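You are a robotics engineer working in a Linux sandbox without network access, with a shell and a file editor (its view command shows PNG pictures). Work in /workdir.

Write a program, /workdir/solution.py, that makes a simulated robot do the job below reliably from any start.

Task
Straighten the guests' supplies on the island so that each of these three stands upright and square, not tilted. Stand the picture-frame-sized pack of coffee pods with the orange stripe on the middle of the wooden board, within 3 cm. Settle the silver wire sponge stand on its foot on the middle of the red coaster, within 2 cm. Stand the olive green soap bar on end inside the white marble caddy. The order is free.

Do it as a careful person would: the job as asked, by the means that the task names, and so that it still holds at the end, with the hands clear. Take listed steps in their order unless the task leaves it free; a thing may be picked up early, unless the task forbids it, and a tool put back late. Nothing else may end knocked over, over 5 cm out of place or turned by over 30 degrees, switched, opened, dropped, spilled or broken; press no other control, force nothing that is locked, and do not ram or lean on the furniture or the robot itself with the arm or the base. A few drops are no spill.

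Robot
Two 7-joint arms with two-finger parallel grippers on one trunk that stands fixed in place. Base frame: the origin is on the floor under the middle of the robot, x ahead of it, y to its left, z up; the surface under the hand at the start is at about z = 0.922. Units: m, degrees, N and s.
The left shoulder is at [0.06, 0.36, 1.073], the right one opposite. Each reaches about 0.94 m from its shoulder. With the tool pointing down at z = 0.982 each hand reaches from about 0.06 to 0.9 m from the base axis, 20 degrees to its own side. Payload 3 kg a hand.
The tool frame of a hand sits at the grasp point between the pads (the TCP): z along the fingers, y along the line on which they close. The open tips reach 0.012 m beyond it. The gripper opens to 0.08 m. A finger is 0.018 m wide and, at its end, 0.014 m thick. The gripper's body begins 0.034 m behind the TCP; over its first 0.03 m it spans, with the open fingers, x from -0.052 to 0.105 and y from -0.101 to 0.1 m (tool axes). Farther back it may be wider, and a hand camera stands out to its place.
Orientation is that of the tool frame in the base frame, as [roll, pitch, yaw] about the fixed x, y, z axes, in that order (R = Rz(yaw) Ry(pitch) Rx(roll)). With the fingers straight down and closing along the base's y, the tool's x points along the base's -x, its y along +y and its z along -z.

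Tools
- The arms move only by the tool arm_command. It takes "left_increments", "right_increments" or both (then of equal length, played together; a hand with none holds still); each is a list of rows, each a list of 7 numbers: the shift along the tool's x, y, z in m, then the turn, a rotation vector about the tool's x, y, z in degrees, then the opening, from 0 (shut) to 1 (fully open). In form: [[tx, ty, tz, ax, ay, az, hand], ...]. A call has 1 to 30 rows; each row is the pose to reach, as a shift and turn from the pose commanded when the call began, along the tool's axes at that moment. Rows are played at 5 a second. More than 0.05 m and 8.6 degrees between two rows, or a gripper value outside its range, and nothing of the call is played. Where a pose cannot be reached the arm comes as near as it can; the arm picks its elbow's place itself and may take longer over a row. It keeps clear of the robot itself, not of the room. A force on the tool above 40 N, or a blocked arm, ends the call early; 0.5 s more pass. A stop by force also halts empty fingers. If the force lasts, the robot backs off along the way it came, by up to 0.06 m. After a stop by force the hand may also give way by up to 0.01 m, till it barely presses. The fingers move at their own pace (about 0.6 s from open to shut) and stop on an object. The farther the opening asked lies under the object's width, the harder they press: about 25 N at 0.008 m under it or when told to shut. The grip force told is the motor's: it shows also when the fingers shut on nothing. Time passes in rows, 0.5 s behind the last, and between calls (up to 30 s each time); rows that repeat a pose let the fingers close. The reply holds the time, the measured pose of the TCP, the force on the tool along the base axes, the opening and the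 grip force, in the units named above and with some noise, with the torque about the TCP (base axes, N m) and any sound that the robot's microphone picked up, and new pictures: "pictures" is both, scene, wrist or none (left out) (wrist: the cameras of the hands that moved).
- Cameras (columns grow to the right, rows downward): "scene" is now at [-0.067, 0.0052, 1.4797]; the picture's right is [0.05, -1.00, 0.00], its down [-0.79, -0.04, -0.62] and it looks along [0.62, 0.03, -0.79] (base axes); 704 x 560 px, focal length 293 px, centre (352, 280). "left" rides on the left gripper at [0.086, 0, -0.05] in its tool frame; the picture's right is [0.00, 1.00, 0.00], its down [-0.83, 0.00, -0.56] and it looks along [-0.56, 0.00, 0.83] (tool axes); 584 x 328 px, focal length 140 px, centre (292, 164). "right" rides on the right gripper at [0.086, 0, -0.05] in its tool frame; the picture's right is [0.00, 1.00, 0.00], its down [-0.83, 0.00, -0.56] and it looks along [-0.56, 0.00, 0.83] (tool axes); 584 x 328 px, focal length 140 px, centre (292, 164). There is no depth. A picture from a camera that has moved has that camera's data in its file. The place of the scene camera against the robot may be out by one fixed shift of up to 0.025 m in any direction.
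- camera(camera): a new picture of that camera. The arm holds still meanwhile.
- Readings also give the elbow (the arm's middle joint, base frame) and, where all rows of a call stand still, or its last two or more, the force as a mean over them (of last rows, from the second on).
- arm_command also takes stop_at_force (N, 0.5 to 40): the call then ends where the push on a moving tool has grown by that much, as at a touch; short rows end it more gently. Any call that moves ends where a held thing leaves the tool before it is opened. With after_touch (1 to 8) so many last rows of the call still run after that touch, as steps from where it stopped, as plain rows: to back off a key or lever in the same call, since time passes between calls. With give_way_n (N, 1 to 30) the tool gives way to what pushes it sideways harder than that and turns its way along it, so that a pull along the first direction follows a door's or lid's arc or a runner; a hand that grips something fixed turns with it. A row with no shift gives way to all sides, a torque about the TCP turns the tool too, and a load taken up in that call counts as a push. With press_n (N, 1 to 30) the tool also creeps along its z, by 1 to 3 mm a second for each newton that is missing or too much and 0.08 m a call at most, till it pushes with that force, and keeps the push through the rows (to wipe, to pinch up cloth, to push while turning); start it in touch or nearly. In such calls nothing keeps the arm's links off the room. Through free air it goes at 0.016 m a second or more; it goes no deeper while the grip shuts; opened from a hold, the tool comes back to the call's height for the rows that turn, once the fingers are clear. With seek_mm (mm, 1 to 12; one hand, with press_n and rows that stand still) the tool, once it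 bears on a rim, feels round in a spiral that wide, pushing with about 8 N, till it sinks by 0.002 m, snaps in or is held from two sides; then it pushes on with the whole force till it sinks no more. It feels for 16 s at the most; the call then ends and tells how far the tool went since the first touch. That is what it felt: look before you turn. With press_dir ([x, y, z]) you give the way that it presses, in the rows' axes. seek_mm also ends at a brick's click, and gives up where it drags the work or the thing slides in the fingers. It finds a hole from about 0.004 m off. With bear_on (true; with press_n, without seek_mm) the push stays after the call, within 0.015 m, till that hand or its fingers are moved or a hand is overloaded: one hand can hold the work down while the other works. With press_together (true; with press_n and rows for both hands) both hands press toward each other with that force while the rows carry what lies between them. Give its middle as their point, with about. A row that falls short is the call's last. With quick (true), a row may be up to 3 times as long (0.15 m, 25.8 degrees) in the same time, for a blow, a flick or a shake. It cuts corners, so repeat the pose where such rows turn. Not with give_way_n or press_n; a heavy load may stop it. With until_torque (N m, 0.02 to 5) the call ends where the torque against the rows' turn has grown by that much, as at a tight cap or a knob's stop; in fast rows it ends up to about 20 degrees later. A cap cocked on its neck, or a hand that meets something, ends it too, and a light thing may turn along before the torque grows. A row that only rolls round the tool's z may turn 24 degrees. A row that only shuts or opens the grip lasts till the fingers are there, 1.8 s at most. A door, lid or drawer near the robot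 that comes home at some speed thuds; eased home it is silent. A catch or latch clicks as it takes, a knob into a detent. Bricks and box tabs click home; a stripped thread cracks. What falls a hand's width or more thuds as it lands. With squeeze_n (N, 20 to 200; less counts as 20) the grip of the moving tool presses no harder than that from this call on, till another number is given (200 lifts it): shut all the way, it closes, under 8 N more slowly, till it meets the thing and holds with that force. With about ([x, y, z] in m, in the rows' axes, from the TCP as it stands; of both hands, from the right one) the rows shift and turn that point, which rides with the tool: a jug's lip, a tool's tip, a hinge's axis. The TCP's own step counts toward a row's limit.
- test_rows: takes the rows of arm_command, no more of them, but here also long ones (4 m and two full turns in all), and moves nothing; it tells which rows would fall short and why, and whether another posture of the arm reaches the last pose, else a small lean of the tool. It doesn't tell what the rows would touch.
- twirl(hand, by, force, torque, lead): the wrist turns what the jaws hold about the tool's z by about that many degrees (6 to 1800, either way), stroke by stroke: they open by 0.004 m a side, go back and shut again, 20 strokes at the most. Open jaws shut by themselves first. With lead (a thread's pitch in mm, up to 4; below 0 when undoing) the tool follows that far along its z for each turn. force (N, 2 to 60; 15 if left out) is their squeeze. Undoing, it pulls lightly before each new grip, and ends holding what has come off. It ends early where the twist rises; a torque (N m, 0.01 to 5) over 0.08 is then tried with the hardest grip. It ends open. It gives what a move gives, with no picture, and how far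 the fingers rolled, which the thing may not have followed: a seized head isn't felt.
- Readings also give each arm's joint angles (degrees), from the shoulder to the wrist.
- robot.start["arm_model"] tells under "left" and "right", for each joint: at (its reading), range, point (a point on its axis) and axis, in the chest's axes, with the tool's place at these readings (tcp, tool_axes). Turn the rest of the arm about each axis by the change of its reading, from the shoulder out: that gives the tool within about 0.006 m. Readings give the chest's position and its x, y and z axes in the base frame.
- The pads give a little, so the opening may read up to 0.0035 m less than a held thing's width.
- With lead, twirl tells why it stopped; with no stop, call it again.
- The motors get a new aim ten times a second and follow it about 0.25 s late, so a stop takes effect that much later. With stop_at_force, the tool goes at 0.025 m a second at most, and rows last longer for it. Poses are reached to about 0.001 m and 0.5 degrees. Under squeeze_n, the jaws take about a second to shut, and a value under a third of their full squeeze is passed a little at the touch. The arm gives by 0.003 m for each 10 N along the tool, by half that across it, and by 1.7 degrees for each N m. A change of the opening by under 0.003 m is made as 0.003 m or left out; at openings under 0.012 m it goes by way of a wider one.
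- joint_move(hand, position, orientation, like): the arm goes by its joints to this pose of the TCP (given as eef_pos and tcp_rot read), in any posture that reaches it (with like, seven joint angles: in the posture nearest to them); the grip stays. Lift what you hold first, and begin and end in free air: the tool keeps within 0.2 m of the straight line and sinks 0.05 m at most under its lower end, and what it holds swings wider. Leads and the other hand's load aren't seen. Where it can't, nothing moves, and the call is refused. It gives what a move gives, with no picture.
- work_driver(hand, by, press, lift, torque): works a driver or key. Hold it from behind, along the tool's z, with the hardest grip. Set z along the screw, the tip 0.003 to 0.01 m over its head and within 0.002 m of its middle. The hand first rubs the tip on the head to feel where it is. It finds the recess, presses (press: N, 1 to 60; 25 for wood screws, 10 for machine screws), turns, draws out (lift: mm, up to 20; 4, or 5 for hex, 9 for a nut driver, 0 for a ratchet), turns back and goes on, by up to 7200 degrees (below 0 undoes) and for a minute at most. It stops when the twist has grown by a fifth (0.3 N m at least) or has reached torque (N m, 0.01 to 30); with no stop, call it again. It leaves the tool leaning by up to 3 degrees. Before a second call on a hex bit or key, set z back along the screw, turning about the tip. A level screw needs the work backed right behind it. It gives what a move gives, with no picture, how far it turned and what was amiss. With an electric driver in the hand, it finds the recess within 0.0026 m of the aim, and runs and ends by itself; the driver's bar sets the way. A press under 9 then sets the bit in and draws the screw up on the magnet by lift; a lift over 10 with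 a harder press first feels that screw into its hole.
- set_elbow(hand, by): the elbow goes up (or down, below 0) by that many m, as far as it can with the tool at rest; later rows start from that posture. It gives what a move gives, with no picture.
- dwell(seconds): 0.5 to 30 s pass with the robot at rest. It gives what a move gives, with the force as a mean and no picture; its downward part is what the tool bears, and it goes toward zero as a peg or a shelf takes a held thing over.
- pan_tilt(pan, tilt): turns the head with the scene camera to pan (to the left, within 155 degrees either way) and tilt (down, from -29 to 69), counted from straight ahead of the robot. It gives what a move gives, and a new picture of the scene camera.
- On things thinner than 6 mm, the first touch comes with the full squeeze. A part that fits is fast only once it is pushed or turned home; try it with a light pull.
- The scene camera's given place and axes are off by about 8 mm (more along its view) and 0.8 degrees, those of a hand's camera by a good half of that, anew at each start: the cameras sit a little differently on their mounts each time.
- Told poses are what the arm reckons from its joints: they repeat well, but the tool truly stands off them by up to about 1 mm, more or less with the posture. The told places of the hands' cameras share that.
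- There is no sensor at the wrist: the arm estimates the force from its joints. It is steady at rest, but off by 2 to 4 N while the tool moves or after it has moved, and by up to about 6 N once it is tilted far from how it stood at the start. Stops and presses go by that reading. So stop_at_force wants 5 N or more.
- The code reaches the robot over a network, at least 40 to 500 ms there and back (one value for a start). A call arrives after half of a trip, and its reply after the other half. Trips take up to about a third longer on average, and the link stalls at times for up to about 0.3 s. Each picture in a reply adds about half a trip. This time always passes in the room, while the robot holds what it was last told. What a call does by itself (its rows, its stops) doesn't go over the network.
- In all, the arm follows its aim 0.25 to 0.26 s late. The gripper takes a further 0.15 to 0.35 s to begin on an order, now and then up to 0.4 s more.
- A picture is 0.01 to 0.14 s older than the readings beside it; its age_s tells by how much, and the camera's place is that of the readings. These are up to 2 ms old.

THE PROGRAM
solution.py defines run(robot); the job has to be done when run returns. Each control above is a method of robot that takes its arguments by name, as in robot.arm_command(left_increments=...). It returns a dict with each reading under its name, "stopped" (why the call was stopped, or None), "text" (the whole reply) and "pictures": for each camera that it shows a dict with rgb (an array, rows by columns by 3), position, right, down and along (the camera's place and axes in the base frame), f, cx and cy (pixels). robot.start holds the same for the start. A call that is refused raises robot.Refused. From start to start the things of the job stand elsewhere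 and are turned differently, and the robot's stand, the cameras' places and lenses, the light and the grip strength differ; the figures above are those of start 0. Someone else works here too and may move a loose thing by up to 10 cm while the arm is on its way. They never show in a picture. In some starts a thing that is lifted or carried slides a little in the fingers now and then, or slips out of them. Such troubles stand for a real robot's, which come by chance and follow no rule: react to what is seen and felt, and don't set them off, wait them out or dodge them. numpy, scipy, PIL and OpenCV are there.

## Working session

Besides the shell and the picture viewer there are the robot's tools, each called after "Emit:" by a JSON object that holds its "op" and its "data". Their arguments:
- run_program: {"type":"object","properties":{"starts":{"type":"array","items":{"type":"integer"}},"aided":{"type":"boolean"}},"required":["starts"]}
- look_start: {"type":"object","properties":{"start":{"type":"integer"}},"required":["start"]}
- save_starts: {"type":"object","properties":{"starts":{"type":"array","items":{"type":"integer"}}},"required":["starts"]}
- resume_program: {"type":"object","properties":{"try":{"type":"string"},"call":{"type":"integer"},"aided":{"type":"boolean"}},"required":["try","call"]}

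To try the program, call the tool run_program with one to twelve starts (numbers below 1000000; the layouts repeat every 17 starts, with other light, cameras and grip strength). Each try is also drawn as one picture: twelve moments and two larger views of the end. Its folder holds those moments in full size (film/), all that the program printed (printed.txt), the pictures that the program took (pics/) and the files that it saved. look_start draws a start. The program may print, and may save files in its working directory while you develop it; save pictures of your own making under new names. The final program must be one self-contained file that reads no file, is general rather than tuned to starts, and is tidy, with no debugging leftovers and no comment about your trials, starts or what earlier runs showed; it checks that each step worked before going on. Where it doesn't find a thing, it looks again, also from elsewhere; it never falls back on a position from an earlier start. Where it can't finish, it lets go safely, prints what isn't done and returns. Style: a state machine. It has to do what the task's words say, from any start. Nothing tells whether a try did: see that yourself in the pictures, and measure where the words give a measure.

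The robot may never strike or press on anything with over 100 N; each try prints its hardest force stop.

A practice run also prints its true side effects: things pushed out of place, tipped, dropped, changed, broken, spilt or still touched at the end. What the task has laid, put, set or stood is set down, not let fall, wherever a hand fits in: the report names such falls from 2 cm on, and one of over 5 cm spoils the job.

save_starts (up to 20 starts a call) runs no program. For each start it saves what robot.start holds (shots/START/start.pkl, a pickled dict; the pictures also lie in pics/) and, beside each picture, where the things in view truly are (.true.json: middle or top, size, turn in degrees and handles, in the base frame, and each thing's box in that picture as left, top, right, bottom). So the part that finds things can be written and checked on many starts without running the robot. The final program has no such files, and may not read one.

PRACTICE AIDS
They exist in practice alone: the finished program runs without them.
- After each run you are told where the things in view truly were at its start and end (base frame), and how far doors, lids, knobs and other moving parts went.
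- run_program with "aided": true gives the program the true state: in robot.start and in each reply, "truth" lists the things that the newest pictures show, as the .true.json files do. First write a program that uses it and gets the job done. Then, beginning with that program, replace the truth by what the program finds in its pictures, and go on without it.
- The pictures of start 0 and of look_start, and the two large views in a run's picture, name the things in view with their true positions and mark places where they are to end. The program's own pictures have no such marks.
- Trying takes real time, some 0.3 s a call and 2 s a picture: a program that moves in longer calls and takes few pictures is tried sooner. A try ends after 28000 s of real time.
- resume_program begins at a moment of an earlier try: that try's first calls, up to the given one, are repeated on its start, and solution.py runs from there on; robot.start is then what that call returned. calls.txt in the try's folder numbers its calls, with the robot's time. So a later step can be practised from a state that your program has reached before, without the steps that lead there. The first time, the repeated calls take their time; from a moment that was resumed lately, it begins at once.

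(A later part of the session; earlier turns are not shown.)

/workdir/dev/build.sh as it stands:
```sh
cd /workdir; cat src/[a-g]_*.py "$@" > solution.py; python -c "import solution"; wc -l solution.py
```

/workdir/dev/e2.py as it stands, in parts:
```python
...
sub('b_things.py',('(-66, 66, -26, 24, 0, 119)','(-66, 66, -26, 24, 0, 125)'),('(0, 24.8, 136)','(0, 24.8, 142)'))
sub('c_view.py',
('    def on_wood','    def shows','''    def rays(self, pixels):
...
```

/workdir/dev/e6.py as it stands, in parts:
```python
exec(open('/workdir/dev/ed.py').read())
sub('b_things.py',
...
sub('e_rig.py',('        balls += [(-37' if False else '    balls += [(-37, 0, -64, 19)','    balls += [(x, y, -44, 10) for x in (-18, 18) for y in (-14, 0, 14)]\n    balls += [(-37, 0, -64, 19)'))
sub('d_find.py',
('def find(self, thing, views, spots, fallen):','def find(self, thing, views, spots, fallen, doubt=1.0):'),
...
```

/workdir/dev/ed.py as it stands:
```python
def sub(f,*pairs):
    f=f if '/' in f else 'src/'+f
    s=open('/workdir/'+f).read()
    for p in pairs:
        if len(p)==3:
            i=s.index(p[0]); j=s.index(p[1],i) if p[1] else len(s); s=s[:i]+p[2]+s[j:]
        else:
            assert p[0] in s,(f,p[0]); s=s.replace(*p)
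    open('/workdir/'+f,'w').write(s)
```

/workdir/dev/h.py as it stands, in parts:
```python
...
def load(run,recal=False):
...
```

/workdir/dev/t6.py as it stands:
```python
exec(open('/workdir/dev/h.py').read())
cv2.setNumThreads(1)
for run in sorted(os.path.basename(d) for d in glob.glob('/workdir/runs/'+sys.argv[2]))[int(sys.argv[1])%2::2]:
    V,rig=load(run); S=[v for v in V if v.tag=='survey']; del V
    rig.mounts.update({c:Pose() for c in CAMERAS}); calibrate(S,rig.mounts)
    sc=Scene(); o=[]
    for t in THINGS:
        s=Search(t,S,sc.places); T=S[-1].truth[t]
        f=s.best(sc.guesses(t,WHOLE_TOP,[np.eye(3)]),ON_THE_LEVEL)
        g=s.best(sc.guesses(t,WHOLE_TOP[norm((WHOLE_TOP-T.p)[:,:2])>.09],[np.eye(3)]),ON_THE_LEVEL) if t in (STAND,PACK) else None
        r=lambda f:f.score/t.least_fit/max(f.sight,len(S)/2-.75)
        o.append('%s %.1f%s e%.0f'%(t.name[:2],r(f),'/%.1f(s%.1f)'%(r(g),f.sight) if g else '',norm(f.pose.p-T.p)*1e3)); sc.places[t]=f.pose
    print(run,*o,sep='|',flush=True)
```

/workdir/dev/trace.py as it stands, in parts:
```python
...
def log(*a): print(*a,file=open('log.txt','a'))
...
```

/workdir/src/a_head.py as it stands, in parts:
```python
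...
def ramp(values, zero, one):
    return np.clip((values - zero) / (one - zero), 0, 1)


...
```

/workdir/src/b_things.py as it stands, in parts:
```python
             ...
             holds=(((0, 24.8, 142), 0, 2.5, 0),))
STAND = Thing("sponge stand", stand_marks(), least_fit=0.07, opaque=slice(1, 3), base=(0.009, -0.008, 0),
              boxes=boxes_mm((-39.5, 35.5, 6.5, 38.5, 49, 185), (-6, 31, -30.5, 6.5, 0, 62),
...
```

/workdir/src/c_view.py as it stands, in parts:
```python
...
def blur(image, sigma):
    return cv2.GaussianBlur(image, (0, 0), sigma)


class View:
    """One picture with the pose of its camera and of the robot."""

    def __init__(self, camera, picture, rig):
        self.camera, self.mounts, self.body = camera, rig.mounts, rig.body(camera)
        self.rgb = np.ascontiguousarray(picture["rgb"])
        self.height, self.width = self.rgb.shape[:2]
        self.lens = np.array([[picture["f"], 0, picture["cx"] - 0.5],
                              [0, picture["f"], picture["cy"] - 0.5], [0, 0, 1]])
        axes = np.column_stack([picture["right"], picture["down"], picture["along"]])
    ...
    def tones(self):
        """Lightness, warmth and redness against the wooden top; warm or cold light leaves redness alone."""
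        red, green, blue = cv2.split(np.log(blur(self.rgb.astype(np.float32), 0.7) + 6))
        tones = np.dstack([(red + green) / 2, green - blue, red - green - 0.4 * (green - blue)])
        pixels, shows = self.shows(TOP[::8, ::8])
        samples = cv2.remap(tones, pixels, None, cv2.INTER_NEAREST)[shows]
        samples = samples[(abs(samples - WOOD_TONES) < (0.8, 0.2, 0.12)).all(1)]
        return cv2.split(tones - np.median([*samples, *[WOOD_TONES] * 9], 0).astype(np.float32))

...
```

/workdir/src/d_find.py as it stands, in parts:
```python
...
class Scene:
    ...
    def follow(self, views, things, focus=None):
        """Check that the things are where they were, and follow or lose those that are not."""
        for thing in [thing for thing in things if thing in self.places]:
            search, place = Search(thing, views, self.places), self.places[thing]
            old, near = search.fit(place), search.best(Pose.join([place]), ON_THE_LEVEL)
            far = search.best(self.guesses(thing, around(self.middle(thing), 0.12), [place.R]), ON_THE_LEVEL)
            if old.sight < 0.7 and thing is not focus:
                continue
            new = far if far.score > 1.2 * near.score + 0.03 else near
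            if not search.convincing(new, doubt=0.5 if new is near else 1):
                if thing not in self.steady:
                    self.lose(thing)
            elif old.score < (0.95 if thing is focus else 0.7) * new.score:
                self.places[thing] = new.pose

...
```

```bash
cd /workdir; python - <<'E'
exec(open('/workdir/dev/ed.py').read())
sub('c_view.py',("class View:\n",'''def sharpened(rgb):
    """The picture about as crisp as a good camera gives it."""
    image = rgb.astype(np.float32)
    light = np.log(image[:round(0.8 * len(image))].mean(-1) + 6)
    fine, coarse = (np.percentile(np.hypot(*np.gradient(blur(light, sigma))), 99.5) for sigma in (0.5, 2))
    amount = 1.5 * float(ramp(fine / (coarse + 1e-9), 2.8, 1.9))
    return blur(image + amount * (image - blur(image, 1.3)), 0.7).clip(0)


class View:
'''),("np.log(blur(self.rgb.astype(np.float32), 0.7) + 6)","np.log(sharpened(self.rgb) + 6)"))
E
export OMP_NUM_THREADS=1 OPENBLAS_NUM_THREADS=1; python dev/t6.py 0 '00[7-9]*' > /tmp/a & python dev/t6.py 1 '00[7-9]*' > /tmp/b; wait; cat /tmp/a /tmp/b | sed 's/_start/ /'; cat dev/t7.py dev/t7s.py
```

```text
007 20|co 5.3 e1|so 3.2 e2|pa 2.9/0.7(s6.5) e0|ca 1.7 e2|wo 2.6 e1|sp 2.4/0.9(s6.3) e1
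007 36|co 5.5 e1|so 3.1 e1|pa 3.2/1.0(s4.8) e1|ca 1.8 e1|wo 2.7 e1|sp 3.2/1.0(s4.7) e1
007 40|co 5.4 e1|so 3.3 e1|pa 2.8/0.8(s6.5) e1|ca 2.3 e1|wo 2.5 e1|sp 3.2/1.0(s4.9) e2
007 43|co 5.5 e1|so 1.8 e1|pa 3.0/1.1(s5.2) e1|ca 2.2 e2|wo 2.9 e1|sp 2.4/1.0(s7.3) e1
008 51|co 4.6 e1|so 3.4 e1|pa 2.9/0.6(s4.4) e1|ca 1.9 e2|wo 2.4 e1|sp 2.6/0.7(s5.2) e2
008 54|co 4.9 e0|so 2.7 e1|pa 2.7/0.5(s5.7) e2|ca 1.8 e1|wo 2.6 e2|sp 2.0/0.3(s5.5) e1
008 57|co 5.2 e1|so 3.2 e0|pa 2.6/0.7(s6.4) e0|ca 2.1 e1|wo 2.5 e1|sp 2.8/0.7(s4.9) e1
009 55|co 5.4 e2|so 2.4 e1|pa 2.9/0.7(s4.4) e2|ca 2.1 e2|wo 2.6 e1|sp 2.5/0.4(s5.3) e1
009 60|co 5.3 e1|so 2.1 e1|pa 3.1/0.6(s4.7) e1|ca 2.1 e3|wo 2.8 e1|sp 2.0/0.7(s7.4) e1
009 62|co 5.6 e2|so 3.0 e1|pa 2.7/0.9(s3.5) e2|ca 2.1 e2|wo 2.2 e2|sp 3.3/1.4(s5.1) e2
009 64|co 5.7 e1|so 3.4 e1|pa 2.9/1.0(s6.1) e1|ca 1.4 e1|wo 2.7 e0|sp 2.7/1.2(s4.8) e1
009 66|co 5.3 e1|so 2.9 e0|pa 2.5/0.5(s5.1) e1|ca 2.0 e3|wo 2.5 e1|sp 2.7/0.5(s5.5) e1
007 35|co 5.5 e0|so 2.7 e1|pa 2.7/0.7(s5.9) e0|ca 2.0 e3|wo 2.6 e1|sp 2.5/1.0(s6.4) e2
007 39|co 4.8 e1|so 3.0 e3|pa 2.6/0.9(s4.3) e0|ca 2.0 e1|wo 2.7 e1|sp 2.8/1.1(s5.1) e2
007 41|co 5.0 e1|so 2.8 e1|pa 3.3/0.7(s5.5) e0|ca 2.2 e2|wo 2.8 e1|sp 2.7/0.5(s5.5) e1
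007 8|co 4.7 e2|so 3.6 e1|pa 3.0/0.7(s4.9) e1|ca 2.2 e0|wo 2.5 e1|sp 2.6/0.5(s5.8) e1
008 52|co 5.6 e1|so 3.2 e1|pa 3.0/0.5(s5.4) e1|ca 1.9 e2|wo 2.8 e1|sp 2.7/0.2(s5.9) e0
008 56|co 4.9 e1|so 3.1 e3|pa 2.7/0.9(s4.3) e2|ca 2.2 e1|wo 2.7 e1|sp 2.9/1.4(s5.1) e1
008 58|co 4.9 e0|so 3.0 e2|pa 2.8/0.8(s5.3) e1|ca 2.0 e2|wo 2.7 e2|sp 2.7/0.8(s5.5) e1
009 59|co 4.6 e1|so 3.7 e1|pa 2.7/0.7(s4.8) e0|ca 2.1 e0|wo 2.3 e0|sp 1.9/1.1(s6.6) e0
009 61|co 5.6 e1|so 2.7 e0|pa 2.8/0.8(s5.8) e1|ca 1.5 e2|wo 2.6 e1|sp 2.4/0.7(s5.1) e1
009 63|co 5.2 e0|so 2.8 e1|pa 2.9/1.0(s5.8) e1|ca 1.9 e0|wo 2.6 e1|sp 2.6/1.0(s6.4) e1
009 65|co 5.6 e1|so 2.1 e1|pa 3.0/1.0(s5.2) e0|ca 2.0 e3|wo 2.6 e1|sp 3.0/1.4(s5.5) e1
009 67|co 5.4 e2|so 2.8 e2|pa 2.7/0.9(s5.1) e1|ca 2.0 e2|wo 2.6 e2|sp 2.8/1.6(s6.6) e1
exec(open('/workdir/dev/h.py').read())
out=[]
for r in sys.argv[2:]:
    V,rig=load(r); D=pickle.load(open(f'runs/{r}/log.pkl','rb'))['log']
    for g in sorted({v.group for v in V}):
        idx=[i for i,v in enumerate(V) if v.group==g]; W=[V[i] for i in idx]
        if len(W)!=3 or W[0].tag=='survey': continue
        sc=Scene(); P={t:Pose(*D[idx[0]]['places'][t.name]) for t in THINGS if t.name in D[idx[0]]['places']}; sc.places=P
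        for t in P:
            if t not in W[0].truth or W[0].truth[t].p[2]>TABLE_Z+.025: continue
            T=W[0].truth[t]; err=lambda p:(norm(p(t.middle)-T(t.middle))*1e3,abs(wrap(p.yaw-T.yaw,t.period)))
            s=Search(t,W,P); old=s.fit(P[t]); near=s.best(Pose.join([P[t]]),ON_THE_LEVEL); G=sc.guesses(t,around(sc.middle(t),.12),[P[t].R]); far=s.best(G,ON_THE_LEVEL)
            away=s.best(G[norm(G(t.middle)-T(t.middle))>.05],ON_THE_LEVEL)
            out.append((r,g,W[0].tag,t.name,*[x for f in (old,near,far,away) for x in (f.sight,f.score,*err(f.pose))]))
        for v in W: v.__dict__.pop('evidence',None); v.__dict__.pop('tones',None)
pickle.dump(out,open(f'dev/t7_{sys.argv[1]}.pkl','wb'))
import pickle,glob,numpy as np
np.set_printoptions(suppress=True,linewidth=200,precision=2)
R=[r for f in glob.glob('dev/t7_[ab].pkl') for r in pickle.load(open(f,'rb'))]
for n in sorted({r[3] for r in R}):
    A=np.array([r[4:] for r in R if r[3]==n]).reshape(-1,4,4); o,ne,f,a=A.transpose(1,0,2)
    print(n,len(A))
    for lo,hi in ((0,.4),(.4,.7),(.7,1.1),(1.1,1.6),(1.6,9)):
        k=(o[:,0]>=lo)&(o[:,0]<hi)&(o[:,2]<8)
        if k.sum(): 
            q=lambda x:np.percentile(x,[0,10,50]); ka=k&(a[:,2]>25)
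            print('  ',lo,k.sum(),'near',q(ne[k,1]/np.maximum(ne[k,0],.75)),'away',np.percentile(a[ka,1]/np.maximum(a[ka,0],.75),[50,90,100]) if ka.any() else '','err',np.percentile(ne[k,2],[50,90,100]).round(1),np.percentile(ne[k,3],[90,100]).round(1),'jumps',((f[k,1]>1.2*ne[k,1]+.03)&(f[k,2]>10)).sum())
```

```bash
cd /workdir; sed -i 's/least_fit=0.07,/least_fit=0.085,/' src/b_things.py; export OMP_NUM_THREADS=1 OPENBLAS_NUM_THREADS=1; python dev/t7.py a 009_start55 009_start59 009_start60 009_start61 009_start67 & python dev/t7.py b 009_start62 009_start63 009_start65 009_start66 008_start54 ; wait; python dev/t7s.py
```

```text
caddy 206
   0 14 near [0.03 0.04 0.08] away [0.02 0.05 0.06] err [ 4.9 10.  11.4] [2.4 3.9] jumps 0
   0.4 14 near [0.11 0.11 0.15] away [0.05 0.06 0.09] err [ 2.4  7.1 12.5] [2.5 4.1] jumps 0
   0.7 42 near [0.21 0.26 0.32] away [0.08 0.13 0.17] err [2.5 5.8 8.6] [3.  3.4] jumps 0
   1.1 56 near [0.2  0.26 0.32] away [0.05 0.1  0.12] err [1.9 4.1 5.1] [1.6 2.6] jumps 0
   1.6 80 near [0.2  0.27 0.32] away [0.03 0.1  0.15] err [1.2 3.3 6.1] [1.6 3.3] jumps 0
coaster 206
   0 10 near [0.   0.   0.03] away [0.01 0.04 0.05] err [5.3 7.5 7.5] [6.3 9.2] jumps 1
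   0.4 2 near [0.3  0.31 0.35] away [-0.01  0.02  0.03] err [1.5 2.  2.1] [1.4 1.5] jumps 0
   0.7 28 near [0.67 0.67 0.69] away [0.09 0.14 0.14] err [0.9 2.  2.2] [1.4 2. ] jumps 0
   1.1 61 near [0.3  0.37 0.54] away [-0.01  0.13  0.16] err [0.7 1.7 2.3] [1.5 2.1] jumps 0
   1.6 105 near [0.37 0.64 0.67] away [-0.01  0.13  0.17] err [0.8 1.7 2. ] [0.9 2.3] jumps 0
pack of pods 195
   0 11 near [0.  0.  0.1] away [0.1  0.16 0.17] err [ 4.6  7.9 12.6] [3.2 6.9] jumps 0
   0.4 8 near [0.21 0.21 0.22] away [0.15 0.19 0.19] err [ 6.7  9.8 13. ] [4.9 5. ] jumps 0
   0.7 9 near [0.15 0.19 0.29] away [0.16 0.2  0.25] err [2.7 8.  9.6] [1.9 2.1] jumps 0
   1.1 54 near [0.17 0.31 0.38] away [0.17 0.22 0.3 ] err [1.4 2.3 6.2] [0.9 1.8] jumps 0
   1.6 113 near [0.23 0.28 0.35] away [0.22 0.37 0.4 ] err [1.2 2.3 2.7] [1.2 2.5] jumps 0
soap bar 178
   0 14 near [0.01 0.01 0.07] away [0.08 0.15 0.17] err [ 5.1 13.  14.4] [13.4 15.3] jumps 0
   0.4 20 near [0.02 0.25 0.41] away [0.2  0.26 0.42] err [2.1 4.6 5.5] [3.6 6.7] jumps 0
   0.7 42 near [0.21 0.38 0.48] away [0.28 0.38 0.5 ] err [1.6 3.2 7.1] [3.8 8.9] jumps 1
   1.1 40 near [0.35 0.4  0.49] away [0.16 0.38 0.44] err [ 1.   1.8 10.3] [2.4 4.8] jumps 0
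   1.6 58 near [0.25 0.29 0.49] away [0.09 0.15 0.19] err [0.8 2.1 3.3] [3.4 7.9] jumps 0
sponge stand 188
   0 3 near [0.04 0.04 0.05] away [0.07 0.07 0.07] err [4.9 5.4 5.5] [5.2 5.3] jumps 0
   0.7 14 near [0.1  0.13 0.23] away [0.15 0.22 0.23] err [1.  2.5 3.2] [1.4 3.2] jumps 0
   1.1 43 near [0.09 0.11 0.18] away [0.11 0.15 0.23] err [1.6 2.2 3.2] [2.8 4.8] jumps 0
   1.6 127 near [0.11 0.15 0.21] away [0.13 0.17 0.22] err [1.1 2.2 3. ] [1.7 4.1] jumps 0
wooden board 206
   0 3 near [0.06 0.08 0.17] away [0.2 0.2 0.2] err [3.2 5.7 6.3] [2.5 3.1] jumps 1
   0.4 7 near [0.15 0.2  0.28] away [0.24 0.3  0.38] err [1.1 2.5 2.6] [1. 1.] jumps 0
   0.7 23 near [0.37 0.42 0.48] away [0.25 0.33 0.43] err [1.2 1.6 2.2] [0.8 0.9] jumps 0
   1.1 69 near [0.35 0.44 0.49] away [0.24 0.28 0.36] err [1.3 1.9 3. ] [0.7 1. ] jumps 0
   1.6 104 near [0.36 0.44 0.48] away [0.23 0.27 0.35] err [1.3 1.9 2.7] [0.5 0.8] jumps 0
```

```bash
cd /workdir; python - <<'E'
import pickle,glob,numpy as np
R=[r for f in glob.glob('dev/t7_[ab].pkl') for r in pickle.load(open(f,'rb'))]
for r in R:
    o,ne,f,a=np.array(r[4:]).reshape(4,4)
    new=f if f[1]>1.2*ne[1]+.03 else ne
    if o[0]>.7 and o[2]<8 and (new is f and f[2]>10 or (o[1]<.7*new[1] and new[2]>o[2]+2)): print(r[:4],o.round(2),new.round(2))
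E
```

```text
('009_start63', 43, 'release', 'soap bar') [0.75 0.42 0.59 0.05] [ 1.27  0.56 20.38  8.44]
```

```bash
cd /workdir; python - <<'E'
exec(open('/workdir/dev/ed.py').read())
sub('d_find.py',("""            new = far if far.score > 1.2 * near.score + 0.03 else near
""","""            clearer = far.score * max(near.sight, 0.7) > near.score * far.sight
            new = far if clearer and far.score > 1.2 * near.score + 0.03 else near
"""))
E
sh dev/build.sh dev/trace.py; rm -rf runs/00[1-6]_*/log.pkl; df -h /workdir | tail -1
```

```text
1526 solution.py
/dev/vda        252G  5.1G   77G   7% /
```

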